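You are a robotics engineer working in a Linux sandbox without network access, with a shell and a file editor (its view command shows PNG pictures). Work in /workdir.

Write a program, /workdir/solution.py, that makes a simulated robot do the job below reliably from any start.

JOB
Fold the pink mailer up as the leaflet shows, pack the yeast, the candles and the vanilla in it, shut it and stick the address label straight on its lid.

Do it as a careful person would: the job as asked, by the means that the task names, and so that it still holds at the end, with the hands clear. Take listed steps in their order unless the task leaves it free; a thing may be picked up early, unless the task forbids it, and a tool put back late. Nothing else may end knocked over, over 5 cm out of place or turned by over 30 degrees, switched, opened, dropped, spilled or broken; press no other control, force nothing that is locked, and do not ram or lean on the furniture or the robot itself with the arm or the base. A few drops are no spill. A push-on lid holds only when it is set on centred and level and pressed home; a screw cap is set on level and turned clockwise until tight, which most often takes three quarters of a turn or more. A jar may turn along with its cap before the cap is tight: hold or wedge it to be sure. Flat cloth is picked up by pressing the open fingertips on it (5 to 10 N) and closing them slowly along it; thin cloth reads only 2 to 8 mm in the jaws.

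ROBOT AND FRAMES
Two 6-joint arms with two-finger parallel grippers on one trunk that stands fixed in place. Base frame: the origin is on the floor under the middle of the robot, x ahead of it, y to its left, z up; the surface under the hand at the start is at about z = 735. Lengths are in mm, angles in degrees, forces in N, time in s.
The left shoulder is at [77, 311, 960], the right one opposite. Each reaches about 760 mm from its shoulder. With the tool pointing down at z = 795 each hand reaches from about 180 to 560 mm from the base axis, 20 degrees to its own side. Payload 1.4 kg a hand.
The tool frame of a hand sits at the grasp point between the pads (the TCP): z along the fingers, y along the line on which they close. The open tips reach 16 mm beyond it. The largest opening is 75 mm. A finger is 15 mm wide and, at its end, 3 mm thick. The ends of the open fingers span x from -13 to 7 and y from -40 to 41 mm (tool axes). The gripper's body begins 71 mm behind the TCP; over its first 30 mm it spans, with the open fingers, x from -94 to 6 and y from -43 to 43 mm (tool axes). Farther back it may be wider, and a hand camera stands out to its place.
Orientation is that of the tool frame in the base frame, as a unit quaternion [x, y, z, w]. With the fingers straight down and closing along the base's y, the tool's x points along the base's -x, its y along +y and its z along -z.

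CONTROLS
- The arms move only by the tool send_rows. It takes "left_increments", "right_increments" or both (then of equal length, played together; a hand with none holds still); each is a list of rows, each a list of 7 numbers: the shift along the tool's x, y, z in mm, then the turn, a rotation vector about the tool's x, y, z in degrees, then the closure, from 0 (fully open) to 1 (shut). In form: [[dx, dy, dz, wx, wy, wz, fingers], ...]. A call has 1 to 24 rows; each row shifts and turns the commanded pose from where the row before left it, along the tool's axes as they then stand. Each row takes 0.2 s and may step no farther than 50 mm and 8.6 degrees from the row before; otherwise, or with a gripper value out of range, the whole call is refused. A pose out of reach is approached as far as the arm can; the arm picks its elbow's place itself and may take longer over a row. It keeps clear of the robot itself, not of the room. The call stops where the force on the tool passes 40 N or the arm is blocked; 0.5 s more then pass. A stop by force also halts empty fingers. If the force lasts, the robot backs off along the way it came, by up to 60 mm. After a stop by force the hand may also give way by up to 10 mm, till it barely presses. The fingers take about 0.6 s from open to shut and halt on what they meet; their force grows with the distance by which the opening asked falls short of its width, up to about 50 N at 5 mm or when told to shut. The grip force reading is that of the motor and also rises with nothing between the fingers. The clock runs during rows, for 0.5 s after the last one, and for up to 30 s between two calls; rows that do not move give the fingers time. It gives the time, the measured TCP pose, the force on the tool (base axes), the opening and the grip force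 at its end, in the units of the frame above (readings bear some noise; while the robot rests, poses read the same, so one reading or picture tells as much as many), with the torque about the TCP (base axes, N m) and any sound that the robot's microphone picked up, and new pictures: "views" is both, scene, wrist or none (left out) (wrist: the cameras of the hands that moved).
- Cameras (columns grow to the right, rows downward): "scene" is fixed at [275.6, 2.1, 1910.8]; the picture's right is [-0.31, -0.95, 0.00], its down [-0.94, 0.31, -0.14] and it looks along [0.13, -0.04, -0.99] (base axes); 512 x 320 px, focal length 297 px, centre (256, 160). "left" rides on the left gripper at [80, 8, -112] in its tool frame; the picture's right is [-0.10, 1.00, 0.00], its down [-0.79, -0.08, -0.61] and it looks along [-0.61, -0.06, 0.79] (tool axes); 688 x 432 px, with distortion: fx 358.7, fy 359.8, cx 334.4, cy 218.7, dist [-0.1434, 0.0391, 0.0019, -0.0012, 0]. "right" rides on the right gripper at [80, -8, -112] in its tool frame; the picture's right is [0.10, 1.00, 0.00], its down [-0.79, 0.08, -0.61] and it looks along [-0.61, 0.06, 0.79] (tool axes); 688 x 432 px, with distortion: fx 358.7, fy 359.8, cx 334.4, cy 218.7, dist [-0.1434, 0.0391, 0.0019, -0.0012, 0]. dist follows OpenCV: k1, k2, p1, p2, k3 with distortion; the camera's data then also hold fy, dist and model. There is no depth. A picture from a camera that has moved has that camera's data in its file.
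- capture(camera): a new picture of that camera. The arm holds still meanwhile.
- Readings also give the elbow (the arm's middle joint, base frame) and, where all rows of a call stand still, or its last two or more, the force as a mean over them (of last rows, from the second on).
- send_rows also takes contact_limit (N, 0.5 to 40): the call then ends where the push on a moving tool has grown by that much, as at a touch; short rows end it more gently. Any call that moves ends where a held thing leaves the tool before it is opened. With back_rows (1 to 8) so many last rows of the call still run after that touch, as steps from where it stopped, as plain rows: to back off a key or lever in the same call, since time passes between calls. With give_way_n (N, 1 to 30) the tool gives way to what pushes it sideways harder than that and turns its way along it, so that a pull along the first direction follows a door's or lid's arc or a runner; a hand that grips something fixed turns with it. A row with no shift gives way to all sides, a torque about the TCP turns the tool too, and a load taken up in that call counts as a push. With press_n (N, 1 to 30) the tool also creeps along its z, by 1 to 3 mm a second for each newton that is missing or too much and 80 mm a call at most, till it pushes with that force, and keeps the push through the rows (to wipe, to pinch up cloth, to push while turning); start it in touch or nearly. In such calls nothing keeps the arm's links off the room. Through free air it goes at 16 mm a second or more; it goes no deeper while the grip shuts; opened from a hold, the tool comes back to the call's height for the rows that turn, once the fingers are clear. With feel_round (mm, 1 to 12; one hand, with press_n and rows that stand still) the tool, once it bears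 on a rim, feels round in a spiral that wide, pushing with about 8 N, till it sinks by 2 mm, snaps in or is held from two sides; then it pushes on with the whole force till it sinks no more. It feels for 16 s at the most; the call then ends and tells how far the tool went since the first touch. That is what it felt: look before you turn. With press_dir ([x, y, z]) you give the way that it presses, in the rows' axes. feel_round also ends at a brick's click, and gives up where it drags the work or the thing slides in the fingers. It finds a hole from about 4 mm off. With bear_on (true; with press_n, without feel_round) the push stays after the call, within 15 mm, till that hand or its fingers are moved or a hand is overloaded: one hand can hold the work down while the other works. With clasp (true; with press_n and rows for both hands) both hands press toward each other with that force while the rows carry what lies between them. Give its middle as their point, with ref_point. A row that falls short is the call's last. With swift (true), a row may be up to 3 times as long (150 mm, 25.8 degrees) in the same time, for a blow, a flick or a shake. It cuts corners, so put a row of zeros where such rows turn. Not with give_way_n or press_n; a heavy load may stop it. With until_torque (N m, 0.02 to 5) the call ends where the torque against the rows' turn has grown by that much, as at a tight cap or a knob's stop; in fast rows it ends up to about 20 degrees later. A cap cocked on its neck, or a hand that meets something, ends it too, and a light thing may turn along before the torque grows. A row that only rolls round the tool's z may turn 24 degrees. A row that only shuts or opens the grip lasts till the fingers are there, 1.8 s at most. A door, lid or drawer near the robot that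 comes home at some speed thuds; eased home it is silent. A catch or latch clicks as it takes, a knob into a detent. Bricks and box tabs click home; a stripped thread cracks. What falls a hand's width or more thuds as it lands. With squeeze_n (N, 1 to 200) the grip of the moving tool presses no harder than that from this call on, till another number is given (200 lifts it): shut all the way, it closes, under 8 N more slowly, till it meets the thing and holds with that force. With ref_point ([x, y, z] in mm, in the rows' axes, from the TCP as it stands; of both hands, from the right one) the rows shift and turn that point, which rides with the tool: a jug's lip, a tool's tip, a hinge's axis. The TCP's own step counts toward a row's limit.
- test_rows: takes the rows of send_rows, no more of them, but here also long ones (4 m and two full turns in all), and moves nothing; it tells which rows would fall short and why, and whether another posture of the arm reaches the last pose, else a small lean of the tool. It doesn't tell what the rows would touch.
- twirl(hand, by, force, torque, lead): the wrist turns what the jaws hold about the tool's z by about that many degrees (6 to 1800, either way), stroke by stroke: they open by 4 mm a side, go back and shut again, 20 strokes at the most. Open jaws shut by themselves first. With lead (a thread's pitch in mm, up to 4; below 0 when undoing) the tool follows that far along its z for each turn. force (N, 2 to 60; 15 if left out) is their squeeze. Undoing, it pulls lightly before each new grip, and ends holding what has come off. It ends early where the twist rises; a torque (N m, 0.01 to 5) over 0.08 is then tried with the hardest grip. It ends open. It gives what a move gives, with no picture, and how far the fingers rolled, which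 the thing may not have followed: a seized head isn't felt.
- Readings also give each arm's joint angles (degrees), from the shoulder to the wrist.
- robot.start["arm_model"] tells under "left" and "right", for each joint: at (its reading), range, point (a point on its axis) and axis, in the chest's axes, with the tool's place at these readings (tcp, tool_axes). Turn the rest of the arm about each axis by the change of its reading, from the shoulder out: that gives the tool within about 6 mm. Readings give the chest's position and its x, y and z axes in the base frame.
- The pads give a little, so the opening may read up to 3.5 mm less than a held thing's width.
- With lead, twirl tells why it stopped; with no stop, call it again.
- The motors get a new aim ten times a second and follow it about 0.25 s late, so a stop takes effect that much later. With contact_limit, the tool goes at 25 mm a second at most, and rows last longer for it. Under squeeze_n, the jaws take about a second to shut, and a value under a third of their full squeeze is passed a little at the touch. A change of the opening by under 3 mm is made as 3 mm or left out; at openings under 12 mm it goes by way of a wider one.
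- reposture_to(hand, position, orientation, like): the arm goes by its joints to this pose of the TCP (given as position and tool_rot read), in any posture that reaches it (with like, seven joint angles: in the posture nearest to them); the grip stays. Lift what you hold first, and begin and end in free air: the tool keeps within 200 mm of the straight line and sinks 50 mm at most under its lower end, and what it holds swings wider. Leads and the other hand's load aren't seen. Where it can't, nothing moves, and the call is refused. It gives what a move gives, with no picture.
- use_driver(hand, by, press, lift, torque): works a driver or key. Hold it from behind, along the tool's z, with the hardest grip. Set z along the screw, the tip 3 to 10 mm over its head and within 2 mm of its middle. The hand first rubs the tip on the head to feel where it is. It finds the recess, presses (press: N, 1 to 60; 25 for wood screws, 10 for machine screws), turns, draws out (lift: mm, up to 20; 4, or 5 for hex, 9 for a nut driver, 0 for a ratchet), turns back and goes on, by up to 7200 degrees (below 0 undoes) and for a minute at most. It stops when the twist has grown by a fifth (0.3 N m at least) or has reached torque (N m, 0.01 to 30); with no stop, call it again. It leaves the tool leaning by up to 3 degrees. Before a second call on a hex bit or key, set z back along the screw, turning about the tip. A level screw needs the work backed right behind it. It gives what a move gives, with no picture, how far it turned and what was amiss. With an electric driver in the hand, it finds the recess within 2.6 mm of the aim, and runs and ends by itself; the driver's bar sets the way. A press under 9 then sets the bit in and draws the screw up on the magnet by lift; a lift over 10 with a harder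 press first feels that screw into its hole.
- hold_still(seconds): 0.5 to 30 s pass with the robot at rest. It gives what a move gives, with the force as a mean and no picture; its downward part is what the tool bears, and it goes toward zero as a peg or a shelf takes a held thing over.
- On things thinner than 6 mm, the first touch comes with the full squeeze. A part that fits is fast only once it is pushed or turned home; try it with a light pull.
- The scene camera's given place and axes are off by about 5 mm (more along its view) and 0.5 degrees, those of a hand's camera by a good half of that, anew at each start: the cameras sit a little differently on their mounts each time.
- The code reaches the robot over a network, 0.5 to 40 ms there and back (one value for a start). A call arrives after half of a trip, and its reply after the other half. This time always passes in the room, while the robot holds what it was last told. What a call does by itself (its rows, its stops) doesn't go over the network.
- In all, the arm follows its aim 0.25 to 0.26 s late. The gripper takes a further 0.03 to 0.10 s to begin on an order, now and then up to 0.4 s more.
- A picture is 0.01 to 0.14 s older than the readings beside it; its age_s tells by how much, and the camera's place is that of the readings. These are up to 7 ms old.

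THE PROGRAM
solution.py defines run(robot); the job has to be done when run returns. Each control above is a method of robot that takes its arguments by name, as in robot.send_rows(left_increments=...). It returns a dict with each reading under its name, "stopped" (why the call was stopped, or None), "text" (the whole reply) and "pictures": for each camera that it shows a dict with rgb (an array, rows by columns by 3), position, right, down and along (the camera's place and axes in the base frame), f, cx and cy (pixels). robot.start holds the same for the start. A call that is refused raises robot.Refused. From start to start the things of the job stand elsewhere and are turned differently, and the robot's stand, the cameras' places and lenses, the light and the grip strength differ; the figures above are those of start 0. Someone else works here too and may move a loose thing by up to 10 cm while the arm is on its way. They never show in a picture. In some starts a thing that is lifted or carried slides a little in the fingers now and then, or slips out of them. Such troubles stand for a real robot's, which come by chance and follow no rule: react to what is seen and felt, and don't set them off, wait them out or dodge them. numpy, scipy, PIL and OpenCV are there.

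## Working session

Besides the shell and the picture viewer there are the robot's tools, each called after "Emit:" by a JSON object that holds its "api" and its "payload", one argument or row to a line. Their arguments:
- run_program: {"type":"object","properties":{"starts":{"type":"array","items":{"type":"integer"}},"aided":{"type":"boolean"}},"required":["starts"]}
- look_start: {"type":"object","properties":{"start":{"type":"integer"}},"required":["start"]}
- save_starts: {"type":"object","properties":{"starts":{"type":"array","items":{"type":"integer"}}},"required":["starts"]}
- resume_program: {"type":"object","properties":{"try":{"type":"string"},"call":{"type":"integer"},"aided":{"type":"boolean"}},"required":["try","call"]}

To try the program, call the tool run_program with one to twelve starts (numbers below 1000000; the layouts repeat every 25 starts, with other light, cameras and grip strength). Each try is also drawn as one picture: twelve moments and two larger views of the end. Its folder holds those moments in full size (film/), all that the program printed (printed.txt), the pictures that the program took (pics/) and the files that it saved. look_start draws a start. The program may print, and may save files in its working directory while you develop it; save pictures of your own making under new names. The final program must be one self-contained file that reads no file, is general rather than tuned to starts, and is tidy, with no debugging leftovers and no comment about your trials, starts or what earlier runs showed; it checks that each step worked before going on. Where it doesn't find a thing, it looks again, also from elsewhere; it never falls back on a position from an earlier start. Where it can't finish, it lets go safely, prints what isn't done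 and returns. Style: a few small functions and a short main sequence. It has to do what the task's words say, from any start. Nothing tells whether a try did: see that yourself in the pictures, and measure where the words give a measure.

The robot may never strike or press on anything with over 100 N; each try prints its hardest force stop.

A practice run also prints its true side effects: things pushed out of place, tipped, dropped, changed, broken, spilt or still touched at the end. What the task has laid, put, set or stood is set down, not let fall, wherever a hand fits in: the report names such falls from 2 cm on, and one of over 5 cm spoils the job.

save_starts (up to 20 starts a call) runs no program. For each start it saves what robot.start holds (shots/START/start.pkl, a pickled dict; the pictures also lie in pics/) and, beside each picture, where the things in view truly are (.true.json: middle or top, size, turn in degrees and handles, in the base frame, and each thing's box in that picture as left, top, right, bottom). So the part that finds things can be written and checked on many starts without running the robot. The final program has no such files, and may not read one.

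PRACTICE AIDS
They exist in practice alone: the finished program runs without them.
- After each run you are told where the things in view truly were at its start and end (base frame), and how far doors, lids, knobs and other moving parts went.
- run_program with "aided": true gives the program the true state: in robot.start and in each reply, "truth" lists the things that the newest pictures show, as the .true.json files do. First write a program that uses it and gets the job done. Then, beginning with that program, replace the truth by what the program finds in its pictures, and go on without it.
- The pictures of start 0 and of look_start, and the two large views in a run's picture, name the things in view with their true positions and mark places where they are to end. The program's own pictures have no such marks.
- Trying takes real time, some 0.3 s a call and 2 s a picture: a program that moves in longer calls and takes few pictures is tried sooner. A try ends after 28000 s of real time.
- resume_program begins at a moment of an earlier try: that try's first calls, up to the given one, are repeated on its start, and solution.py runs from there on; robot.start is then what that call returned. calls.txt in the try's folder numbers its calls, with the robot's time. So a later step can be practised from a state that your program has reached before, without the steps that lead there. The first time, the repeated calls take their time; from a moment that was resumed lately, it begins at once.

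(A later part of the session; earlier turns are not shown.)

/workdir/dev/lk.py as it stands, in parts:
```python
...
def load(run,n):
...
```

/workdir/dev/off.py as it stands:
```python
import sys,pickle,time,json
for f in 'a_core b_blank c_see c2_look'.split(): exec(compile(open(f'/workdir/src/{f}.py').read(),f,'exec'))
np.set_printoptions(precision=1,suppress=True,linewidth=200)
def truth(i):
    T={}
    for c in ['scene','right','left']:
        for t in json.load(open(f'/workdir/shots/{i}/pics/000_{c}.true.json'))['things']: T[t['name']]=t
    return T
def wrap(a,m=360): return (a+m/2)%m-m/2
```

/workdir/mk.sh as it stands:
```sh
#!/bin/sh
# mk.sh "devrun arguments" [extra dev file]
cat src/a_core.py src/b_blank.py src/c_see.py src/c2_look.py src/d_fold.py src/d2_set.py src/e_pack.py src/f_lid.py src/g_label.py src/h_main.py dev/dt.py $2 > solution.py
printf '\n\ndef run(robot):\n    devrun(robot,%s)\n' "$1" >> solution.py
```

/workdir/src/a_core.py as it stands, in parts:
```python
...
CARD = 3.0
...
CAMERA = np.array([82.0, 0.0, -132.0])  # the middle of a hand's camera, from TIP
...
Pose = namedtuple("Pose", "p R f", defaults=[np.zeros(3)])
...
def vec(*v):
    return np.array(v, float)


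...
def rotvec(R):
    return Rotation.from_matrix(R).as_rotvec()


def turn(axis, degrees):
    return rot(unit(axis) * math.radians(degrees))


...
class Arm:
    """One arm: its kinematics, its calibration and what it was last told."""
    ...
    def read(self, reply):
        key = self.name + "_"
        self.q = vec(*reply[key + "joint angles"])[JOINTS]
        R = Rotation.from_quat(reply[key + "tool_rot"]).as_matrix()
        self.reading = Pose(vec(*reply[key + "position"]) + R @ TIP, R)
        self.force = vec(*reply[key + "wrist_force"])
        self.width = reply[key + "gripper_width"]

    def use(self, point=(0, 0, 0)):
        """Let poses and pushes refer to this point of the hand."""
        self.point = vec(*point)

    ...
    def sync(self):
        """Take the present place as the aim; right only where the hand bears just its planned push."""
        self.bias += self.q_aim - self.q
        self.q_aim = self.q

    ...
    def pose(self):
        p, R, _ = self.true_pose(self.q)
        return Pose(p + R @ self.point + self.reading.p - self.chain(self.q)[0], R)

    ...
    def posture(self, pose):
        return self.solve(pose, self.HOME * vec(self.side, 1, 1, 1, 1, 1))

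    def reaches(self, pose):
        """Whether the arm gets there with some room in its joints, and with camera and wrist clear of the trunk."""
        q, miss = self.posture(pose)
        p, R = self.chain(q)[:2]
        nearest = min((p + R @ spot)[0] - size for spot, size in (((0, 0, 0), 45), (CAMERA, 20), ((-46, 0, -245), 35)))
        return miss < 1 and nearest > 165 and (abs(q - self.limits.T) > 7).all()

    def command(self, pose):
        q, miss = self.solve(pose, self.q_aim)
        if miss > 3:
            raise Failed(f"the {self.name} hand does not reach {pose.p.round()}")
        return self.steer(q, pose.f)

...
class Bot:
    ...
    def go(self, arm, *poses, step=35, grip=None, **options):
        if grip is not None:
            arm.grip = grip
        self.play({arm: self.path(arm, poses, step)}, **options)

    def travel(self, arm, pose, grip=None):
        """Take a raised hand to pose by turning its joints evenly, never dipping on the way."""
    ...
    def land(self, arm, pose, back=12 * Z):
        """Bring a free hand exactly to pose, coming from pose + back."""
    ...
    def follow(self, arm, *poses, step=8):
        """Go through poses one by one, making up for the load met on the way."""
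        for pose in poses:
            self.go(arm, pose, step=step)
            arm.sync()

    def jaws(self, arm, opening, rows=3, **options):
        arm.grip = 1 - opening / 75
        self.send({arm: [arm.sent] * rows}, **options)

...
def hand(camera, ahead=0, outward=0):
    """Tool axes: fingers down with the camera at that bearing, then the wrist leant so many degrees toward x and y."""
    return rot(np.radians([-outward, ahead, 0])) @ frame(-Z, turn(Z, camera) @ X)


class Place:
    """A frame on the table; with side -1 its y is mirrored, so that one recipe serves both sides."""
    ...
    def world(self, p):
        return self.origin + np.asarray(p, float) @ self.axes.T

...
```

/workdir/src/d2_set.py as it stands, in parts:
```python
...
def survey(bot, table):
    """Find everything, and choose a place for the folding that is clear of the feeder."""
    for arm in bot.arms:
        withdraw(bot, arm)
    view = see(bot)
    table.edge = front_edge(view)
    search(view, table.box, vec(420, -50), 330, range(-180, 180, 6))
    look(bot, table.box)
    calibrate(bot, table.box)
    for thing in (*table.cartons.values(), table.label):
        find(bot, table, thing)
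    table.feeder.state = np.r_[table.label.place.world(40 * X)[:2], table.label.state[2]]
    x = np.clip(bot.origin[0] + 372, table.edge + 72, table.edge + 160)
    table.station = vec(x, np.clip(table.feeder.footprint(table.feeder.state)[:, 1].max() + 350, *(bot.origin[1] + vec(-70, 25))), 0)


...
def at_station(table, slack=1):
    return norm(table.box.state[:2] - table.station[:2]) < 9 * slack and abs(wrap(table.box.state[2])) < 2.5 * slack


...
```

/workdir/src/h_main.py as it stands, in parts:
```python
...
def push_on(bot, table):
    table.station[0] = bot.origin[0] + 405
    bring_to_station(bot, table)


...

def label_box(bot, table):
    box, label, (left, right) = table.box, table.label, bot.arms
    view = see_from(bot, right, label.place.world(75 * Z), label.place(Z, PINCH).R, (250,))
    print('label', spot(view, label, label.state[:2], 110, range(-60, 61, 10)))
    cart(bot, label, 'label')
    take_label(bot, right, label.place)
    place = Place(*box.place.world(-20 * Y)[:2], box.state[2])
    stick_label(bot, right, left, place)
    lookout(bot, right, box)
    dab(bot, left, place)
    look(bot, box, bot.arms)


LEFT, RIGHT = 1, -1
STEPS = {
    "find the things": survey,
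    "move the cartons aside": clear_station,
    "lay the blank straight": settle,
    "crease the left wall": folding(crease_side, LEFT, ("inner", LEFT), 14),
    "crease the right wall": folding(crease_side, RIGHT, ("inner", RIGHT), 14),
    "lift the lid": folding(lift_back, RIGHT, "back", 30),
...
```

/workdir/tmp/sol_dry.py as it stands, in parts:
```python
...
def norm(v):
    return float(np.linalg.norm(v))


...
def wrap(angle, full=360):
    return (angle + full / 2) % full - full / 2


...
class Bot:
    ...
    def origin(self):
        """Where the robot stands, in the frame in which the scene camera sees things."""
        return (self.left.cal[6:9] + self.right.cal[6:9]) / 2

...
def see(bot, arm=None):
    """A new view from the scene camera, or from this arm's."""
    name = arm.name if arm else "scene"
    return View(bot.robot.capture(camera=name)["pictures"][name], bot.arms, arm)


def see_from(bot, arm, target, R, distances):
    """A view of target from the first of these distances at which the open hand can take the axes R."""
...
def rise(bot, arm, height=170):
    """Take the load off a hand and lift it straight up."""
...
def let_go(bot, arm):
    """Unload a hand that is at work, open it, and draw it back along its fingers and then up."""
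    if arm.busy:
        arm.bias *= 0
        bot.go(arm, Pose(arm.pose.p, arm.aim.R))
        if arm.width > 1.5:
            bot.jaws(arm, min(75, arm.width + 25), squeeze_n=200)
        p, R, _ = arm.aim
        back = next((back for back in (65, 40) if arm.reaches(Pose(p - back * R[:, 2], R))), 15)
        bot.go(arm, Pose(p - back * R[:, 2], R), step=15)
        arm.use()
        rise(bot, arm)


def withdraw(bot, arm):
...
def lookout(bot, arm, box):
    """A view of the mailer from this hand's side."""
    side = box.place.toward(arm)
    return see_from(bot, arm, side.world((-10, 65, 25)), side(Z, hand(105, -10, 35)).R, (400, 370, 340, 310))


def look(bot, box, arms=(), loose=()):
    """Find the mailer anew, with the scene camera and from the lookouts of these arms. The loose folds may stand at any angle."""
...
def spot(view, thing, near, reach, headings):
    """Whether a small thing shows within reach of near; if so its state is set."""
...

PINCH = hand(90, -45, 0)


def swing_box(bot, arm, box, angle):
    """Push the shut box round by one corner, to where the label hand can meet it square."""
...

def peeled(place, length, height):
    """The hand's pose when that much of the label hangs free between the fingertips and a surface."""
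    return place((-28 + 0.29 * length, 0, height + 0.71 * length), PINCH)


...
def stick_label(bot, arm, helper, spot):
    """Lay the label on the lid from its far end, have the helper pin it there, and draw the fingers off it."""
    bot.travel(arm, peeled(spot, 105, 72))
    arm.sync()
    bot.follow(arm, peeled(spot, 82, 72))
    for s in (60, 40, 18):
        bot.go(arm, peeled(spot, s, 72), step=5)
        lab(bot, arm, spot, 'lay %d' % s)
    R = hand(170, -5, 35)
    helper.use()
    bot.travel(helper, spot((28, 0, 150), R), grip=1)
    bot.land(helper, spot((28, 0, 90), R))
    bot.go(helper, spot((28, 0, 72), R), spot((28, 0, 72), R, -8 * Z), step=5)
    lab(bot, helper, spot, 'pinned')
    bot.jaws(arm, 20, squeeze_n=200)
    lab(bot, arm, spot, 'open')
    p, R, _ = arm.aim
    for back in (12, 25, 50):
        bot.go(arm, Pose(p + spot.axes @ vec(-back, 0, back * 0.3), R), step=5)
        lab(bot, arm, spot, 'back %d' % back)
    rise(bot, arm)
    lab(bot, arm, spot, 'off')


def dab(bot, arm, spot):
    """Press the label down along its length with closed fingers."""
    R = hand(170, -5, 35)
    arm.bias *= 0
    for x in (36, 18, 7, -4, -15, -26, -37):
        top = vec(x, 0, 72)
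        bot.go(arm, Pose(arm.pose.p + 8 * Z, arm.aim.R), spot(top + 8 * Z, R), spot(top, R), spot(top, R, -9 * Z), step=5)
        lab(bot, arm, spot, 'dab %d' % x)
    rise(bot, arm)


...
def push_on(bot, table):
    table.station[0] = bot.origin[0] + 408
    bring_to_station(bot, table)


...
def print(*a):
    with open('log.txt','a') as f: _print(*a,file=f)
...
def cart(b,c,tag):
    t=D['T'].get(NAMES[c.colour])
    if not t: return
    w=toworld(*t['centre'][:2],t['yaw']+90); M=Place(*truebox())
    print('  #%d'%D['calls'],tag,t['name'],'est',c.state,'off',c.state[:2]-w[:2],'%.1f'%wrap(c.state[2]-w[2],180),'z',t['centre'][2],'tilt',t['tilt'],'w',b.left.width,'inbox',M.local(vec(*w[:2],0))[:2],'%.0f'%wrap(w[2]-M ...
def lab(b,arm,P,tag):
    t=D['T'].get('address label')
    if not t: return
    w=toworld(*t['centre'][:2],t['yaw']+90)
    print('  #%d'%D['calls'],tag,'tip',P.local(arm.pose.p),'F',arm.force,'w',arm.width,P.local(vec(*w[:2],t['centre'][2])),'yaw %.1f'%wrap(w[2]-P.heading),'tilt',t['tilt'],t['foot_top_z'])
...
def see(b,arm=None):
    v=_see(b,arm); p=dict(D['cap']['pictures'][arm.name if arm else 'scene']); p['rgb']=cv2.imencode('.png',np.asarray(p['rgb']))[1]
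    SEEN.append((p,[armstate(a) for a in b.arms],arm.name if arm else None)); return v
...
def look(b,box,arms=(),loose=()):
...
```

```bash
cd /workdir && python3 - <<'E'
def sub(f,a,b,n=1):
    s=open(f).read(); assert s.count(a)>=1,(f,a); open(f,'w').write(s.replace(a,b) if n==0 else s.replace(a,b,n))
f='src/a_core.py'
s=open(f).read()
a=s.index('    def reaches('); b=s.index('    def command(')
s=s[:a]+'''    def room(self, pose):
        """How many degrees the joints keep from their limits at pose."""
        q, miss = self.posture(pose)
        return abs(q - self.limits.T).min() * (miss < 1)

    def reaches(self, pose):
        """Whether the arm gets there with some room in its joints, and with fingers, camera and wrist clear of the trunk."""
        tip = pose.p - pose.R @ self.point - self.cal[6:9]
        parts = [(tip + pose.R @ spot, size) for spot, size in (((0, 0, 0), 45), (CAMERA, 20), ((-46, 0, -245), 35))]
        return all(p[0] - size > 165 or abs(p[1]) > 420 for p, size in parts) and self.room(pose) > 7

'''+s[b:]
open(f,'w').write(s)
f='src/g_label.py'
s=open(f).read()
s=s.replace('''

PINCH = hand(90, -45, 0)
''','')
a=s.index('def peeled('); b=s.index('def dab(')
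s=s[:a]+'''def pinch_axes(arm, label):
    """The hand's axes at the label: fingers along it, or as little askew as the arm needs."""
    choices = [turn(Z, skew) @ hand(90, -45, 0) for skew in (0, 8, 16, 24, -8, -16)]
    return max(choices, key=lambda R: min(14, *(arm.room(label((-55, 0, z), R)) for z in (75, 130))))


def peeled(place, R, length, height):
    """The hand's pose when that much of the label hangs free between the fingertips and a surface."""
    return place((-28 + 0.29 * length, 0, height + 0.71 * length), R)


def take_label(bot, arm, label, R):
    """Pinch the label's free end and peel it off the feeder."""
    arm.use()
    bot.travel(arm, label((-55, 0, 130), R), grip=1 - 30 / 75)
    bot.go(arm, label((-55, 0, 75), R))
    arm.sync()
    bot.follow(arm, *[peeled(label, R, 0, 75)] * 2)
    lab(bot, arm, label, 'at')
    bot.jaws(arm, 0, rows=6, squeeze_n=30)
    lab(bot, arm, label, 'shut')
    bot.go(arm, peeled(label, R, 50, 75), step=5)
    lab(bot, arm, label, 'peel')
    bot.go(arm, peeled(label, R, 110, 75), step=5)
    lab(bot, arm, label, 'peeled')


def stick_label(bot, arm, helper, spot, R):
    """Lay the label on the lid from its far end, have the helper pin it there, and draw the fingers off it."""
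    bot.travel(arm, peeled(spot, R, 105, 72))
    arm.sync()
    lab(bot, arm, spot, 'over')
    bot.follow(arm, peeled(spot, R, 82, 72))
    bot.go(arm, peeled(spot, R, 18, 72), step=5)
    lab(bot, arm, spot, 'laid')
    helper.use()
    bot.travel(helper, spot((28, 0, 150), DABBING), grip=1)
    bot.land(helper, spot((28, 0, 90), DABBING))
    bot.go(helper, spot((28, 0, 72), DABBING), spot((28, 0, 72), DABBING, -8 * Z), step=5)
    lab(bot, helper, spot, 'pinned')
    bot.jaws(arm, 20, squeeze_n=200)
    p, R, _ = arm.aim
    bot.go(arm, Pose(p + spot.axes @ vec(-50, 0, 15), R), step=5)
    rise(bot, arm)
    lab(bot, arm, spot, 'off')


'''+s[b:]
s=s.replace('''    R = hand(170, -5, 35)
    arm.bias''','''    R = DABBING
    arm.bias''').replace("        lab(bot, arm, spot, 'dab %d' % x)\n    rise(bot, arm)\n","    rise(bot, arm)\n    lab(bot, arm, spot, 'dabbed')\n")
s='\n\nDABBING = hand(170, -5, 35)\n'+s
open(f,'w').write(s)
f='src/h_main.py'
s=open(f).read()
a=s.index('def label_box('); b=s.index('LEFT, RIGHT =')
s=s[:a]+'''def label_box(bot, table):
    box, label, (left, right) = table.box, table.label, bot.arms
    views = (see_from(bot, right, label.place.world(75 * Z), label.place(Z, hand(90, lean, 0)).R, (250,)) for lean in (-45, -30, -15, 0))
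    print('label', spot(next(filter(None, views), None), label, label.state[:2], 40, label.state[2] + np.arange(-20, 21, 10)))
    cart(bot, label, 'label')
    R = pinch_axes(right, label.place)
    print('skew', np.degrees(rotvec(R @ hand(90, -45, 0).T)))
    take_label(bot, right, label.place, R)
    place = Place(*box.place.world(-20 * Y)[:2], box.state[2])
    bot.travel(right, peeled(place, R, 125, 72))
    print('still there', spot(see(bot), label, label.state[:2], 15, label.state[2:]))
    see(bot, right)
    see(bot, left)
    stick_label(bot, right, left, place, R)
    lookout(bot, right, box)
    dab(bot, left, place)
    look(bot, box, bot.arms)


'''+s[b:]
open(f,'w').write(s)
E
sh mk.sh ""; cp solution.py tmp/sol_dry.py; (timeout 560 python3 dev/dry2.py 0 10 16 > tmp/d1.txt 2>&1 &  DX=10 DY=-8 DH=3.5 timeout 560 python3 dev/dry2.py 24 12 4 > tmp/d2.txt 2>&1; wait); cat tmp/d1.txt tmp/d2.txt | cut -c1-230; grep -h skew tmp/dry/*/log.txt;  sh mk.sh "truth=True"
```

```text
## 0 t=1174 calls 720 pics 125 edge 284 station [372. -36.   0.] views 9 11 10 10
   
## 10 t=1219 calls 743 pics 123 edge 264 station [372. -70.   0.] views 7 10 9 10
   
## 16 t=1150 calls 707 pics 125 edge 248 station [372.   -1.3   0. ] views 10 11 10 10
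   
## 24 t=943 calls 593 pics 106 edge 252 station [372. -70.   0.] trouble: the left hand does not reach [418. -72. 846.] trouble: the left hand does not reach [418. -72. 846.] trouble: the left hand does not reach [418. -72. 846.] 
   
## 12 t=1024 calls 613 pics 109 edge 192 station [352.  -67.2   0. ] trouble: the left hand does not reach [418. -69. 846.] trouble: the left hand does not reach [418. -69. 846.] trouble: the left hand does not reach [418. -69. 84
   
## 4 t=1195 calls 740 pics 127 edge 292 station [372.  -10.7   0. ] views 9 11 10 10
   
skew [-0. -0.  8.]
skew [0. 0. 0.]
```

```bash
cd /workdir && cat > tmp/w.py <<'E'
exec(open('dev/off.py').read())
st=pickle.load(open('shots/24/start.pkl','rb')); arm=Arm('left',st)
for by in(-80,-65,-50,-35):
  for x,h in((392,-4),(392,4),(420,-4),(420,4),(405,0)):
    box=Place(x,by,h); o=[]
    for y,tilt,w in((50,23,50),(-54,-23,42),(-4,0,46),(-4,-10,46)):
        lean,edge=turn(X,tilt),np.sign(tilt)*w/2*Y
        pose=box(vec(3,y,CARD)-edge+lean@(edge+7*Z),lean@hand(180,-35,0)); back=100*box.axes@lean@Z
        for P in(pose,Pose(pose.p+back,pose.R)):
            q,m=arm.posture(P); mg=np.minimum(q-arm.limits[:,0],arm.limits[:,1]-q); o.append('m%.0f J%d %2.0f'%(m,mg.argmin(),mg.min()))
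    print(by,x,h,' | '.join(o))
E
python3 tmp/w.py; for i in $(seq 0 24); do python3 - $i <<'E'
import json,sys
i=sys.argv[1]; T={}
for c in ['scene','right','left']:
    for t in json.load(open(f'/workdir/shots/{i}/pics/000_{c}.true.json'))['things']: T[t['name']]=t
if i=='0': print(list(T)[:40])
E
done; cat tmp/lay.py | head -20
```

```text
-80 392 -4 m0 J3 45 | m0 J3 18 | m0 J5 66 | m0 J5 69 | m0 J4 61 | m0 J3 53 | m0 J4 69 | m0 J3 68
-80 392 4 m0 J3 34 | m24 J2  3 | m0 J5 59 | m0 J5 61 | m0 J4 58 | m0 J3 46 | m0 J5 64 | m0 J3 63
-80 420 -4 m0 J3 45 | m0 J3 14 | m0 J5 69 | m0 J5 71 | m0 J4 63 | m0 J3 51 | m0 J4 70 | m0 J3 66
-80 420 4 m0 J3 32 | m149 J3  4 | m0 J5 61 | m0 J5 64 | m0 J4 59 | m0 J3 44 | m0 J4 65 | m0 J3 62
-80 405 0 m0 J3 39 | m0 J3  5 | m0 J5 64 | m0 J5 66 | m0 J4 60 | m0 J3 49 | m0 J4 67 | m0 J3 65
-65 392 -4 m0 J4 47 | m0 J3 23 | m0 J5 67 | m0 J2 68 | m0 J4 62 | m0 J3 55 | m0 J4 69 | m0 J3 70
-65 392 4 m0 J3 38 | m0 J3  9 | m0 J5 60 | m0 J5 63 | m0 J4 59 | m0 J3 49 | m0 J4 65 | m0 J4 65
-65 420 -4 m0 J4 48 | m0 J3 22 | m0 J5 69 | m0 J5 72 | m0 J4 63 | m0 J3 54 | m0 J4 71 | m0 J3 68
-65 420 4 m0 J3 37 | m29 J2  3 | m0 J5 62 | m0 J5 65 | m0 J4 60 | m0 J3 47 | m0 J4 66 | m0 J3 65
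-65 405 0 m0 J3 43 | m0 J3 15 | m0 J5 65 | m0 J5 67 | m0 J4 61 | m0 J3 52 | m0 J4 67 | m0 J3 67
-50 392 -4 m0 J4 48 | m0 J3 28 | m0 J5 68 | m0 J2 65 | m0 J4 62 | m0 J3 57 | m0 J2 69 | m0 J4 71
-50 392 4 m0 J3 42 | m0 J3 15 | m0 J5 61 | m0 J5 64 | m0 J4 59 | m0 J3 51 | m0 J4 65 | m0 J4 66
-50 420 -4 m0 J4 48 | m0 J3 27 | m0 J5 70 | m0 J2 70 | m0 J4 64 | m0 J3 56 | m0 J4 71 | m0 J3 70
-50 420 4 m0 J3 41 | m0 J3 12 | m0 J5 63 | m0 J5 66 | m0 J4 60 | m0 J3 50 | m0 J4 67 | m0 J3 66
-50 405 0 m0 J4 47 | m0 J3 21 | m0 J5 66 | m0 J2 68 | m0 J4 61 | m0 J3 54 | m0 J4 68 | m0 J4 69
-35 392 -4 m0 J4 48 | m0 J3 32 | m0 J2 65 | m0 J2 62 | m0 J4 63 | m0 J3 60 | m0 J2 66 | m0 J2 68
-35 392 4 m0 J3 46 | m0 J3 20 | m0 J5 62 | m0 J2 62 | m0 J4 59 | m0 J3 54 | m0 J4 66 | m0 J4 67
-35 420 -4 m0 J4 48 | m0 J3 31 | m0 J2 71 | m0 J2 67 | m0 J4 64 | m0 J3 59 | m0 J2 71 | m0 J3 72
-35 420 4 m0 J3 45 | m0 J3 18 | m0 J5 64 | m0 J5 67 | m0 J4 61 | m0 J3 53 | m0 J4 67 | m0 J4 68
-35 405 0 m0 J4 47 | m0 J3 26 | m0 J5 67 | m0 J2 64 | m0 J4 62 | m0 J3 56 | m0 J4 69 | m0 J4 70
['pink mailer', 'yeast', 'pink mailer inside', 'candles', 'vanilla', 'address label', 'pink mailer left front ear', 'pink mailer front wall', 'pink mailer left outer wall', 'pink mailer left wall top', 'pink mailer right front ear', 'pink mailer left inner wall', 'pink mailer right outer wall', 'pink mailer left back ear', 'pink mailer back wall', 'pink mailer right wall top']
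exec(open('dev/off.py').read())
for i in map(int,sys.argv[1:]):
    T=truth(i)
    print(i,' '.join('%s(%.0f,%.0f,%.0f)'%(n[:5],*T[n]['centre'][:2],wrap(T[n]['yaw']+90,180 if n!='pink mailer' else 360)) for n in ['pink mailer','yeast','candles','vanilla','address label'] if n in T))
```

```bash
cd /workdir && sed -i 's/vec(-70, 25)/vec(-42, 25)/' src/d2_set.py && sh mk.sh ""; cp solution.py tmp/sol_dry.py; (DX=-10 DY=8 DH=-3.5 timeout 560 python3 dev/dry2.py 4 6 8 > tmp/d1.txt 2>&1 &  DX=10 DY=-8 DH=3.5 timeout 560 python3 dev/dry2.py 24 12 15 > tmp/d2.txt 2>&1; wait); cat tmp/d1.txt tmp/d2.txt | cut -c1-330;  sh mk.sh "truth=True"
```

```text
## 4 t=1197 calls 740 pics 127 edge 292 station [372.  -10.7   0. ] views 9 11 10 10
   lock the right wall/seat r keepout 154; turn the box/swing_box r keepout 158
## 6 t=1166 calls 714 pics 122 edge 244 station [372. -42.   0.] views 7 10 10 10
   lock the right wall/seat r keepout 151; turn the box/swing_box r keepout 158
## 8 t=1163 calls 719 pics 124 edge 248 station [372.  -15.4   0. ] views 8 11 10 10
   lock the right wall/seat r keepout 154; turn the box/swing_box r keepout 158
## 24 t=1140 calls 699 pics 121 edge 252 station [372. -42.   0.] views 7 10 10 10
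   fold the right wing/rise r J3 4
## 12 t=1189 calls 718 pics 124 edge 192 station [352. -42.   0.] views 9 10 10 10
   fold the right wing/rise r J3 4
## 15 t=1164 calls 719 pics 124 edge 304 station [376. -42.   0.] views 8 11 10 10
   fold the right wing/rise r J3 4
```

```bash
cd /workdir && python3 - <<'E'
def sub(f,a,b,n=1):
    s=open(f).read(); assert s.count(a)>=1,(f,a); open(f,'w').write(s.replace(a,b) if n==0 else s.replace(a,b,n))
sub('src/h_main.py','bot.origin[0] + 405','bot.origin[0] + 408')
sub('src/d2_set.py','return norm(table.box.state[:2] - table.station[:2]) < 9 * slack and abs(wrap(table.box.state[2])) < 2.5 * slack','off = table.box.state[:3] - table.station\n    return (abs(vec(*off[:2], wrap(off[2]))) < slack * vec(7, 10, 2.5)).all()')
E
sh mk.sh ""; cp solution.py tmp/sol_dry.py; python3 dev/dry2.py 2 | cut -c1-200; sh mk.sh "truth=True"
```

```text
## 2 t=1157 calls 713 pics 122 edge 196 station [356. -42.   0.] views 7 10 10 10
   
```

Emit:
{"api": "run_program", "payload": {
  "starts": [0,2,3,4,7,10,12,13,14,16,21,24],
  "aided": true
}}

```text
start 0: the program ran to its end; ended at 1191 s after 738 calls; force stops 0; side effects: none; picture: runs/079_start0/film.png
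truly, at the start (base frame, mm): pink mailer middle [450.0, -136.0, 736.0], turned -52.0 degrees; yeast middle [465.0, 204.0, 745.0], turned 171.0 degrees; pink mailer inside top [454.0, -133.0, 738.0], turned -52.0 degrees; candles middle [534.0, 195.0, 744.0], turned -178.0 degrees; vanilla middle [336.0, 235.0, 744.0], turned 178.0 degrees; address label middle [385.0, -446.0, 810.0], turned -125.0 degrees; pink mailer left front ear middle [300.0, -97.0, 736.0], turned to -0.0 degrees (shut 90.0, open 0.0); pink mailer front wall middle [375.0, -195.0, 736.0], turned to 0.0 degrees (shut 90.0, open 0.0); pink mailer left outer wall middle [369.0, -31.0, 736.0], turned to 0.0 degrees (shut 90.0, open 0.0); pink mailer left wall top middle [345.0, -1.0, 736.0], turned to 0.0 degrees (shut 90.0, open 0.0); pink mailer right front ear middle [451.0, -291.0, 736.0], turned to -0.0 degrees (shut 90.0, open 0.0); pink mailer left inner wall middle [322.0, 28.0, 736.0], turned to 0.0 degrees (shut 90.0, open 0.0); pink mailer right outer wall middle [532.0, -241.0, 736.0], turned to 0.0 degrees (shut 90.0, open 0.0); pink mailer left back ear middle [450.0, 19.0, 736.0], turned to 0.0 degrees (shut 90.0, open 0.0); pink mailer back wall middle [526.0, -77.0, 736.0], turned to -0.0 degrees (shut 90.0, open 0.0); pink mailer right wall top middle [555.0, -270.0, 736.0], turned to 0.0 degrees (shut 90.0, open 0.0)
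truly, at the end (base frame, mm): pink mailer middle [443.0, -48.0, 736.0], turned -106.0 degrees; yeast middle [528.0, 311.0, 745.0], turned -89.0 degrees; pink mailer inside top [447.0, -49.0, 738.0], turned -106.0 degrees; candles middle [634.0, 286.0, 744.0], turned -88.0 degrees; vanilla middle [427.0, 310.0, 744.0], turned -89.0 degrees; address label middle [385.0, -446.0, 810.0], turned -125.0 degrees; pink mailer right inner wall middle [387.0, -246.0, 749.0], turned to 21.1 degrees (shut 90.0, open 0.0); pink mailer left wall top middle [483.0, 94.0, 789.0], turned to 34.2 degrees (shut 90.0, open 0.0); pink mailer left inner wall middle [474.0, 64.0, 805.0], turned to 78.9 degrees (shut 90.0, open 0.0); pink mailer right wall top middle [397.0, -212.0, 737.0], turned to 0.5 degrees (shut 90.0, open 0.0); pink mailer right lid wing middle [503.0, -182.0, 862.0], turned to 0.6 degrees (shut 90.0, open 0.0); pink mailer right front ear middle [381.0, -130.0, 772.0], turned to 88.1 degrees (shut 90.0, open 0.0); pink mailer left front ear middle [433.0, 55.0, 772.0], turned to 87.6 degrees (shut 90.0, open 0.0); pink mailer left outer wall middle [476.0, 70.0, 761.0], turned to 45.3 degrees (shut 90.0, open 0.0); pink mailer right outer wall middle [407.0, -176.0, 737.0], turned to 0.0 degrees (shut 90.0, open 0.0); pink mailer left lid wing middle [564.0, 35.0, 862.0], turned to -1.4 degrees (shut 90.0, open 0.0)
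truly, parts that move: pink mailer left front ear turns from 90 (shut) to 0 (open) degrees: -0 at the start, -17.8 to 155.5 on the way, 87.6 at the end; pink mailer front wall turns from 90 (shut) to 0 (open) degrees: 0 at the start, 0 to 142.9 on the way, 84.3 at the end; pink mailer left outer wall turns from 90 (shut) to 0 (open) degrees: 0 at the start, 0 to 90.5 on the way, 45.3 at the end; pink mailer left wall top turns from 90 (shut) to 0 (open) degrees: 0 at the start, 0 to 60 on the way, 34.2 at the end; pink mailer right front ear turns from 90 (shut) to 0 (open) degrees: -0 at the start, -17.8 to 155 on the way, 88.1 at the end; pink mailer left inner wall turns from 90 (shut) to 0 (open) degrees: 0 at the start, 0 to 138.5 on the way, 78.9 at the end; pink mailer right outer wall turns from 90 (shut) to 0 (open) degrees: 0 at the start, -1.5 to 0.2 on the way, 0 at the end; pink mailer left back ear turns from 90 (shut) to 0 (open) degrees: 0 at the start, -1.6 to 153.1 on the way, 88.7 at the end
FAILED lock the left wall the fold stays at 45 degrees

start 2: the program ran to its end; ended at 736 s after 472 calls; force stops 0; side effects: none; picture: runs/079_start2/film.png
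truly, at the start (base frame, mm): pink mailer middle [309.0, -169.0, 736.0], turned -77.0 degrees; yeast middle [358.0, 117.0, 745.0], turned 114.0 degrees; pink mailer inside top [313.0, -168.0, 738.0], turned -77.0 degrees; candles middle [503.0, 75.0, 744.0], turned 116.0 degrees; vanilla middle [468.0, 225.0, 744.0], turned -129.0 degrees; address label middle [524.0, -518.0, 810.0], turned -114.0 degrees; pink mailer right outer wall middle [339.0, -298.0, 736.0], turned to 0.0 degrees (shut 90.0, open 0.0); pink mailer back wall middle [403.0, -147.0, 736.0], turned to -0.0 degrees (shut 90.0, open 0.0); pink mailer right back ear middle [429.0, -267.0, 736.0], turned to 0.0 degrees (shut 90.0, open 0.0); pink mailer front wall middle [216.0, -190.0, 736.0], turned to 0.0 degrees (shut 90.0, open 0.0); pink mailer right wall top middle [348.0, -335.0, 736.0], turned to 0.0 degrees (shut 90.0, open 0.0); pink mailer right front ear middle [245.0, -310.0, 736.0], turned to -0.0 degrees (shut 90.0, open 0.0); pink mailer right inner wall middle [356.0, -372.0, 736.0], turned to 0.0 degrees (shut 90.0, open 0.0); pink mailer left outer wall middle [279.0, -39.0, 736.0], turned to 0.0 degrees (shut 90.0, open 0.0); pink mailer lid middle [495.0, -126.0, 736.0], turned to -0.0 degrees (shut 90.0, open 0.0); pink mailer right lid wing middle [521.0, -236.0, 736.0], turned to 0.0 degrees (shut 90.0, open 0.0)
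truly, at the end (base frame, mm): pink mailer middle [417.0, -45.0, 737.0], turned -86.0 degrees; yeast middle [489.0, 280.0, 745.0], turned 90.0 degrees; pink mailer inside top [421.0, -45.0, 738.0], turned -86.0 degrees; candles middle [601.0, 279.0, 744.0], turned 90.0 degrees; vanilla middle [395.0, 282.0, 744.0], turned -89.0 degrees; address label middle [524.0, -518.0, 810.0], turned -114.0 degrees; pink mailer left inner wall middle [405.0, 160.0, 749.0], turned to 20.7 degrees (shut 90.0, open 0.0); pink mailer right inner wall middle [430.0, -251.0, 749.0], turned to 21.0 degrees (shut 90.0, open 0.0); pink mailer left wall top middle [407.0, 125.0, 737.0], turned to 0.2 degrees (shut 90.0, open 0.0); pink mailer right wall top middle [428.0, -216.0, 737.0], turned to 0.2 degrees (shut 90.0, open 0.0); pink mailer right front ear middle [332.0, -173.0, 748.0], turned to 0.2 degrees (shut 90.0, open 0.0); pink mailer left front ear middle [317.0, 71.0, 748.0], turned to 0.2 degrees (shut 90.0, open 0.0); pink mailer left outer wall middle [409.0, 87.0, 737.0], turned to 0.0 degrees (shut 90.0, open 0.0); pink mailer right outer wall middle [426.0, -178.0, 737.0], turned to 0.0 degrees (shut 90.0, open 0.0); pink mailer left back ear middle [496.0, 82.0, 758.0], turned to 0.0 degrees (shut 90.0, open 0.0); pink mailer right back ear middle [511.0, -162.0, 758.0], turned to 0.0 degrees (shut 90.0, open 0.0)
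truly, parts that move: pink mailer right outer wall turns from 90 (shut) to 0 (open) degrees: 0 at the start, -1.6 to 0.1 on the way, 0 at the end; pink mailer back wall turns from 90 (shut) to 0 (open) degrees: -0 at the start, -0 to 95.6 on the way, 41 at the end; pink mailer right back ear turns from 90 (shut) to 0 (open) degrees: 0 at the start, 0 to 8 on the way, 0 at the end; pink mailer front wall turns from 90 (shut) to 0 (open) degrees: 0 at the start, 0 to 42.2 on the way, 19.8 at the end; pink mailer right wall top turns from 90 (shut) to 0 (open) degrees: 0 at the start, 0 to 0.2 on the way, 0.2 at the end; pink mailer right front ear turns from 90 (shut) to 0 (open) degrees: -0 at the start, -0 to 0.2 on the way, 0.2 at the end; pink mailer right inner wall turns from 90 (shut) to 0 (open) degrees: 0 at the start, 0 to 44.7 on the way, 21 at the end; pink mailer left outer wall turns from 90 (shut) to 0 (open) degrees: 0 at the start, 0 to 0.3 on the way, 0 at the end
FAILED raise the front wall the fold stays at 20 degrees

start 3: the program ran to its end; ended at 1253 s after 798 calls; force stops 1, the hardest at 40 N; side effects: none; picture: runs/079_start3/film.png
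truly, at the start (base frame, mm): pink mailer middle [382.0, 5.0, 736.0], turned -113.0 degrees; yeast middle [298.0, 354.0, 745.0], turned 163.0 degrees; pink mailer inside top [386.0, 4.0, 738.0], turned -113.0 degrees; candles middle [481.0, 305.0, 744.0], turned -7.0 degrees; vanilla middle [388.0, 366.0, 744.0], turned 167.0 degrees; address label middle [472.0, -430.0, 810.0], turned -69.0 degrees; label feeder middle [509.0, -416.0, 772.0], turned -69.0 degrees; pink mailer left front ear middle [344.0, 155.0, 736.0], turned to -0.0 degrees (shut 90.0, open 0.0); pink mailer left inner wall middle [465.0, 196.0, 736.0], turned to 0.0 degrees (shut 90.0, open 0.0); pink mailer left wall top middle [450.0, 162.0, 736.0], turned to 0.0 degrees (shut 90.0, open 0.0); pink mailer left outer wall middle [435.0, 127.0, 736.0], turned to 0.0 degrees (shut 90.0, open 0.0); pink mailer front wall middle [294.0, 43.0, 736.0], turned to 0.0 degrees (shut 90.0, open 0.0); pink mailer right inner wall middle [299.0, -186.0, 737.0], turned to 0.0 degrees (shut 90.0, open 0.0); pink mailer left back ear middle [518.0, 80.0, 736.0], turned to 0.0 degrees (shut 90.0, open 0.0); pink mailer right wall top middle [314.0, -152.0, 737.0], turned to 0.0 degrees (shut 90.0, open 0.0); pink mailer right back ear middle [420.0, -145.0, 736.0], turned to 0.0 degrees (shut 90.0, open 0.0)
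truly, at the end (base frame, mm): pink mailer middle [446.0, 0.0, 736.0], turned -102.0 degrees; yeast middle [298.0, 354.0, 745.0], turned 163.0 degrees; pink mailer inside top [450.0, -1.0, 738.0], turned -102.0 degrees; candles middle [484.0, 332.0, 744.0], turned -90.0 degrees; vanilla middle [388.0, 366.0, 744.0], turned 167.0 degrees; address label middle [472.0, -430.0, 810.0], turned -69.0 degrees; pink mailer right inner wall middle [403.0, -202.0, 748.0], turned to 19.5 degrees (shut 90.0, open 0.0); pink mailer left wall top middle [477.0, 140.0, 793.0], turned to 33.5 degrees (shut 90.0, open 0.0); pink mailer left inner wall middle [470.0, 109.0, 808.0], turned to 76.7 degrees (shut 90.0, open 0.0); pink mailer right wall top middle [410.0, -167.0, 737.0], turned to 0.5 degrees (shut 90.0, open 0.0); pink mailer right lid wing middle [514.0, -130.0, 862.0], turned to 0.2 degrees (shut 90.0, open 0.0); pink mailer right front ear middle [388.0, -85.0, 773.0], turned to 89.0 degrees (shut 90.0, open 0.0); pink mailer left front ear middle [429.0, 101.0, 773.0], turned to 89.9 degrees (shut 90.0, open 0.0); pink mailer left outer wall middle [472.0, 118.0, 763.0], turned to 49.5 degrees (shut 90.0, open 0.0); pink mailer right outer wall middle [418.0, -130.0, 737.0], turned to 0.1 degrees (shut 90.0, open 0.0); pink mailer left lid wing middle [563.0, 90.0, 862.0], turned to -1.3 degrees (shut 90.0, open 0.0)
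truly, parts that move: pink mailer left front ear turns from 90 (shut) to 0 (open) degrees: -0 at the start, -9 to 155.5 on the way, 89.9 at the end; pink mailer left inner wall turns from 90 (shut) to 0 (open) degrees: 0 at the start, 0 to 135.8 on the way, 76.7 at the end; pink mailer left wall top turns from 90 (shut) to 0 (open) degrees: 0 at the start, 0 to 59.3 on the way, 33.5 at the end; pink mailer left outer wall turns from 90 (shut) to 0 (open) degrees: 0 at the start, 0 to 90.5 on the way, 49.5 at the end; pink mailer front wall turns from 90 (shut) to 0 (open) degrees: 0 at the start, 0 to 139.3 on the way, 82 at the end; pink mailer right inner wall turns from 90 (shut) to 0 (open) degrees: 0 at the start, 0 to 44.8 on the way, 19.5 at the end; pink mailer left back ear turns from 90 (shut) to 0 (open) degrees: 0 at the start, -1.6 to 153.1 on the way, 88.3 at the end; pink mailer right wall top turns from 90 (shut) to 0 (open) degrees: 0 at the start, -1.2 to 0.8 on the way, 0.5 at the end
FAILED lock the left wall the fold stays at 50 degrees

start 4: the program ran to its end; ended at 1460 s after 899 calls; force stops 0; side effects: none; picture: runs/079_start4/film.png
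truly, at the start (base frame, mm): pink mailer middle [399.0, -134.0, 736.0], turned -99.0 degrees; yeast middle [363.0, 223.0, 745.0], turned 1.0 degrees; pink mailer inside top [403.0, -135.0, 738.0], turned -99.0 degrees; candles middle [603.0, 79.0, 744.0], turned 158.0 degrees; vanilla middle [546.0, 172.0, 744.0], turned -99.0 degrees; address label middle [614.0, -447.0, 810.0], turned -73.0 degrees; pink mailer front wall middle [305.0, -119.0, 736.0], turned to 0.0 degrees (shut 90.0, open 0.0); pink mailer right outer wall middle [378.0, -266.0, 736.0], turned to 0.0 degrees (shut 90.0, open 0.0); pink mailer right front ear middle [286.0, -240.0, 736.0], turned to 0.0 degrees (shut 90.0, open 0.0); pink mailer left front ear middle [325.0, 2.0, 736.0], turned to 0.0 degrees (shut 90.0, open 0.0); pink mailer left inner wall middle [432.0, 71.0, 736.0], turned to 0.0 degrees (shut 90.0, open 0.0); pink mailer back wall middle [494.0, -150.0, 736.0], turned to -0.0 degrees (shut 90.0, open 0.0); pink mailer left wall top middle [426.0, 34.0, 736.0], turned to 0.0 degrees (shut 90.0, open 0.0); pink mailer right wall top middle [372.0, -303.0, 736.0], turned to 0.0 degrees (shut 90.0, open 0.0); pink mailer right back ear middle [473.0, -270.0, 736.0], turned to 0.0 degrees (shut 90.0, open 0.0); pink mailer left outer wall middle [420.0, -3.0, 736.0], turned to 0.0 degrees (shut 90.0, open 0.0)
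truly, at the end (base frame, mm): pink mailer middle [432.0, -26.0, 736.0], turned -101.0 degrees; yeast middle [402.0, 308.0, 745.0], turned 90.0 degrees; pink mailer inside top [436.0, -27.0, 738.0], turned -101.0 degrees; candles middle [594.0, 309.0, 744.0], turned 91.0 degrees; vanilla middle [504.0, 309.0, 744.0], turned -89.0 degrees; address label middle [614.0, -447.0, 810.0], turned -73.0 degrees; pink mailer right inner wall middle [392.0, -228.0, 749.0], turned to 20.9 degrees (shut 90.0, open 0.0); pink mailer left wall top middle [460.0, 112.0, 794.0], turned to 39.0 degrees (shut 90.0, open 0.0); pink mailer right wall top middle [399.0, -194.0, 737.0], turned to 0.3 degrees (shut 90.0, open 0.0); pink mailer right lid wing middle [502.0, -155.0, 862.0], turned to 0.8 degrees (shut 90.0, open 0.0); pink mailer left inner wall middle [454.0, 80.0, 806.0], turned to 74.6 degrees (shut 90.0, open 0.0); pink mailer right front ear middle [376.0, -114.0, 773.0], turned to 84.9 degrees (shut 90.0, open 0.0); pink mailer left front ear middle [414.0, 75.0, 773.0], turned to 89.1 degrees (shut 90.0, open 0.0); pink mailer right outer wall middle [406.0, -157.0, 737.0], turned to 0.1 degrees (shut 90.0, open 0.0); pink mailer left outer wall middle [456.0, 91.0, 764.0], turned to 51.6 degrees (shut 90.0, open 0.0); pink mailer right back ear middle [455.0, -131.0, 775.0], turned to 82.5 degrees (shut 90.0, open 0.0)
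truly, parts that move: pink mailer front wall turns from 90 (shut) to 0 (open) degrees: 0 at the start, 0 to 143.4 on the way, 83.1 at the end; pink mailer right outer wall turns from 90 (shut) to 0 (open) degrees: 0 at the start, -1.6 to 0.5 on the way, 0.1 at the end; pink mailer right front ear turns from 90 (shut) to 0 (open) degrees: 0 at the start, -19.3 to 155.2 on the way, 84.9 at the end; pink mailer left front ear turns from 90 (shut) to 0 (open) degrees: 0 at the start, -19.3 to 154.2 on the way, 89.1 at the end; pink mailer left inner wall turns from 90 (shut) to 0 (open) degrees: 0 at the start, 0 to 139.3 on the way, 74.6 at the end; pink mailer back wall turns from 90 (shut) to 0 (open) degrees: -0 at the start, -0 to 111 on the way, 75.8 at the end; pink mailer left wall top turns from 90 (shut) to 0 (open) degrees: 0 at the start, -0.1 to 67.6 on the way, 39 at the end; pink mailer right wall top turns from 90 (shut) to 0 (open) degrees: 0 at the start, 0 to 1.7 on the way, 0.3 at the end
FAILED lock the left wall the fold stays at 52 degrees

start 7: the program ran to its end; ended at 1026 s after 636 calls; force stops 0; side effects: none; picture: runs/079_start7/film.png
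truly, at the start (base frame, mm): pink mailer middle [452.0, -126.0, 736.0], turned -113.0 degrees; yeast middle [469.0, 168.0, 745.0], turned -178.0 degrees; pink mailer inside top [456.0, -127.0, 738.0], turned -113.0 degrees; candles middle [558.0, 294.0, 744.0], turned 99.0 degrees; vanilla middle [409.0, 275.0, 744.0], turned -66.0 degrees; address label middle [447.0, -478.0, 810.0], turned -94.0 degrees; label feeder middle [488.0, -480.0, 772.0], turned -94.0 degrees; pink mailer right inner wall middle [372.0, -318.0, 736.0], turned to 0.0 degrees (shut 90.0, open 0.0); pink mailer right wall top middle [386.0, -283.0, 736.0], turned to 0.0 degrees (shut 90.0, open 0.0); pink mailer right outer wall middle [401.0, -248.0, 736.0], turned to 0.0 degrees (shut 90.0, open 0.0); pink mailer right back ear middle [492.0, -275.0, 736.0], turned to 0.0 degrees (shut 90.0, open 0.0); pink mailer right front ear middle [318.0, -202.0, 736.0], turned to -0.0 degrees (shut 90.0, open 0.0); pink mailer right lid wing middle [585.0, -304.0, 736.0], turned to 0.0 degrees (shut 90.0, open 0.0)
truly, at the end (base frame, mm): pink mailer middle [411.0, -47.0, 736.0], turned -74.0 degrees; yeast middle [422.0, 354.0, 745.0], turned -89.0 degrees; pink mailer inside top [415.0, -46.0, 738.0], turned -74.0 degrees; candles middle [558.0, 294.0, 744.0], turned 99.0 degrees; vanilla middle [415.0, 279.0, 744.0], turned -89.0 degrees; address label middle [447.0, -478.0, 810.0], turned -94.0 degrees; pink mailer left inner wall middle [375.0, 82.0, 822.0], turned to 70.3 degrees (shut 90.0, open 0.0); pink mailer left wall top middle [371.0, 96.0, 789.0], turned to 1.5 degrees (shut 90.0, open 0.0); pink mailer right inner wall middle [466.0, -242.0, 765.0], turned to 21.1 degrees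 (shut 90.0, open 0.0); pink mailer left front ear middle [348.0, 34.0, 773.0], turned to 88.9 degrees (shut 90.0, open 0.0); pink mailer left outer wall middle [378.0, 71.0, 762.0], turned to 46.7 degrees (shut 90.0, open 0.0); pink mailer right wall top middle [457.0, -211.0, 747.0], turned to 0.2 degrees (shut 90.0, open 0.0); pink mailer left lid wing middle [471.0, 87.0, 862.0], turned to -1.1 degrees (shut 90.0, open 0.0); pink mailer right front ear middle [399.0, -149.0, 773.0], turned to 88.7 degrees (shut 90.0, open 0.0); pink mailer right lid wing middle [531.0, -130.0, 862.0], turned to 0.7 degrees (shut 90.0, open 0.0); pink mailer left back ear middle [427.0, 56.0, 775.0], turned to 89.8 degrees (shut 90.0, open 0.0)
truly, parts that move: pink mailer right inner wall turns from 90 (shut) to 0 (open) degrees: 0 at the start, 0 to 45.1 on the way, 21.1 at the end; pink mailer right wall top turns from 90 (shut) to 0 (open) degrees: 0 at the start, 0 to 0.3 on the way, 0.2 at the end; pink mailer right outer wall turns from 90 (shut) to 0 (open) degrees: 0 at the start, -0.7 to 28.2 on the way, 8.6 at the end; pink mailer right back ear turns from 90 (shut) to 0 (open) degrees: 0 at the start, -1.4 to 156.3 on the way, 89 at the end; pink mailer right front ear turns from 90 (shut) to 0 (open) degrees: -0 at the start, -27.9 to 154.9 on the way, 88.7 at the end; pink mailer right lid wing turns from 90 (shut) to 0 (open) degrees: 0 at the start, 0 to 0.8 on the way, 0.7 at the end; pink mailer front wall turns from 90 (shut) to 0 (open) degrees: 0 at the start, 0 to 147 on the way, 81.7 at the end; pink mailer left front ear turns from 90 (shut) to 0 (open) degrees: -0 at the start, -27.9 to 153.7 on the way, 88.9 at the end
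FAILED lock the left wall the fold stays at 47 degrees

start 10: the program ran to its end; ended at 1163 s after 718 calls; force stops 0; side effects: none; picture: runs/079_start10/film.png
truly, at the start (base frame, mm): pink mailer middle [457.0, -227.0, 736.0], turned 28.0 degrees; yeast middle [320.0, 173.0, 745.0], turned -141.0 degrees; pink mailer inside top [455.0, -223.0, 738.0], turned 28.0 degrees; candles middle [419.0, 194.0, 744.0], turned 1.0 degrees; vanilla middle [576.0, 197.0, 744.0], turned 154.0 degrees; address label middle [385.0, -492.0, 810.0], turned -118.0 degrees; pink mailer left back ear middle [305.0, -201.0, 736.0], turned to 0.0 degrees (shut 90.0, open 0.0); pink mailer left outer wall middle [340.0, -290.0, 736.0], turned to 0.0 degrees (shut 90.0, open 0.0); pink mailer left wall top middle [307.0, -308.0, 736.0], turned to 0.0 degrees (shut 90.0, open 0.0); pink mailer left inner wall middle [274.0, -325.0, 736.0], turned to 0.0 degrees (shut 90.0, open 0.0); pink mailer back wall middle [412.0, -142.0, 736.0], turned to -0.0 degrees (shut 90.0, open 0.0); pink mailer left lid wing middle [268.0, -112.0, 736.0], turned to 0.0 degrees (shut 90.0, open 0.0); pink mailer left front ear middle [394.0, -368.0, 736.0], turned to -0.0 degrees (shut 90.0, open 0.0); pink mailer lid middle [367.0, -59.0, 736.0], turned to -0.0 degrees (shut 90.0, open 0.0); pink mailer front wall middle [503.0, -311.0, 736.0], turned to 0.0 degrees (shut 90.0, open 0.0); pink mailer right back ear middle [520.0, -85.0, 736.0], turned to 0.0 degrees (shut 90.0, open 0.0)
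truly, at the end (base frame, mm): pink mailer middle [432.0, -57.0, 736.0], turned -95.0 degrees; yeast middle [609.0, 281.0, 745.0], turned -89.0 degrees; pink mailer inside top [436.0, -58.0, 738.0], turned -95.0 degrees; candles middle [499.0, 280.0, 744.0], turned 91.0 degrees; vanilla middle [395.0, 305.0, 744.0], turned 90.0 degrees; address label middle [385.0, -492.0, 810.0], turned -118.0 degrees; pink mailer left inner wall middle [447.0, 135.0, 788.0], turned to 22.9 degrees (shut 90.0, open 0.0); pink mailer right inner wall middle [415.0, -262.0, 750.0], turned to 21.1 degrees (shut 90.0, open 0.0); pink mailer left wall top middle [445.0, 108.0, 763.0], turned to 0.4 degrees (shut 90.0, open 0.0); pink mailer right wall top middle [418.0, -228.0, 737.0], turned to 0.4 degrees (shut 90.0, open 0.0); pink mailer right front ear middle [386.0, -150.0, 773.0], turned to 87.8 degrees (shut 90.0, open 0.0); pink mailer right lid wing middle [515.0, -177.0, 862.0], turned to 0.5 degrees (shut 90.0, open 0.0); pink mailer left front ear middle [401.0, 41.0, 773.0], turned to 89.1 degrees (shut 90.0, open 0.0); pink mailer left outer wall middle [442.0, 73.0, 749.0], turned to 21.6 degrees (shut 90.0, open 0.0); pink mailer left lid wing middle [533.0, 48.0, 862.0], turned to 0.1 degrees (shut 90.0, open 0.0); pink mailer right outer wall middle [421.0, -190.0, 737.0], turned to 0.3 degrees (shut 90.0, open 0.0)
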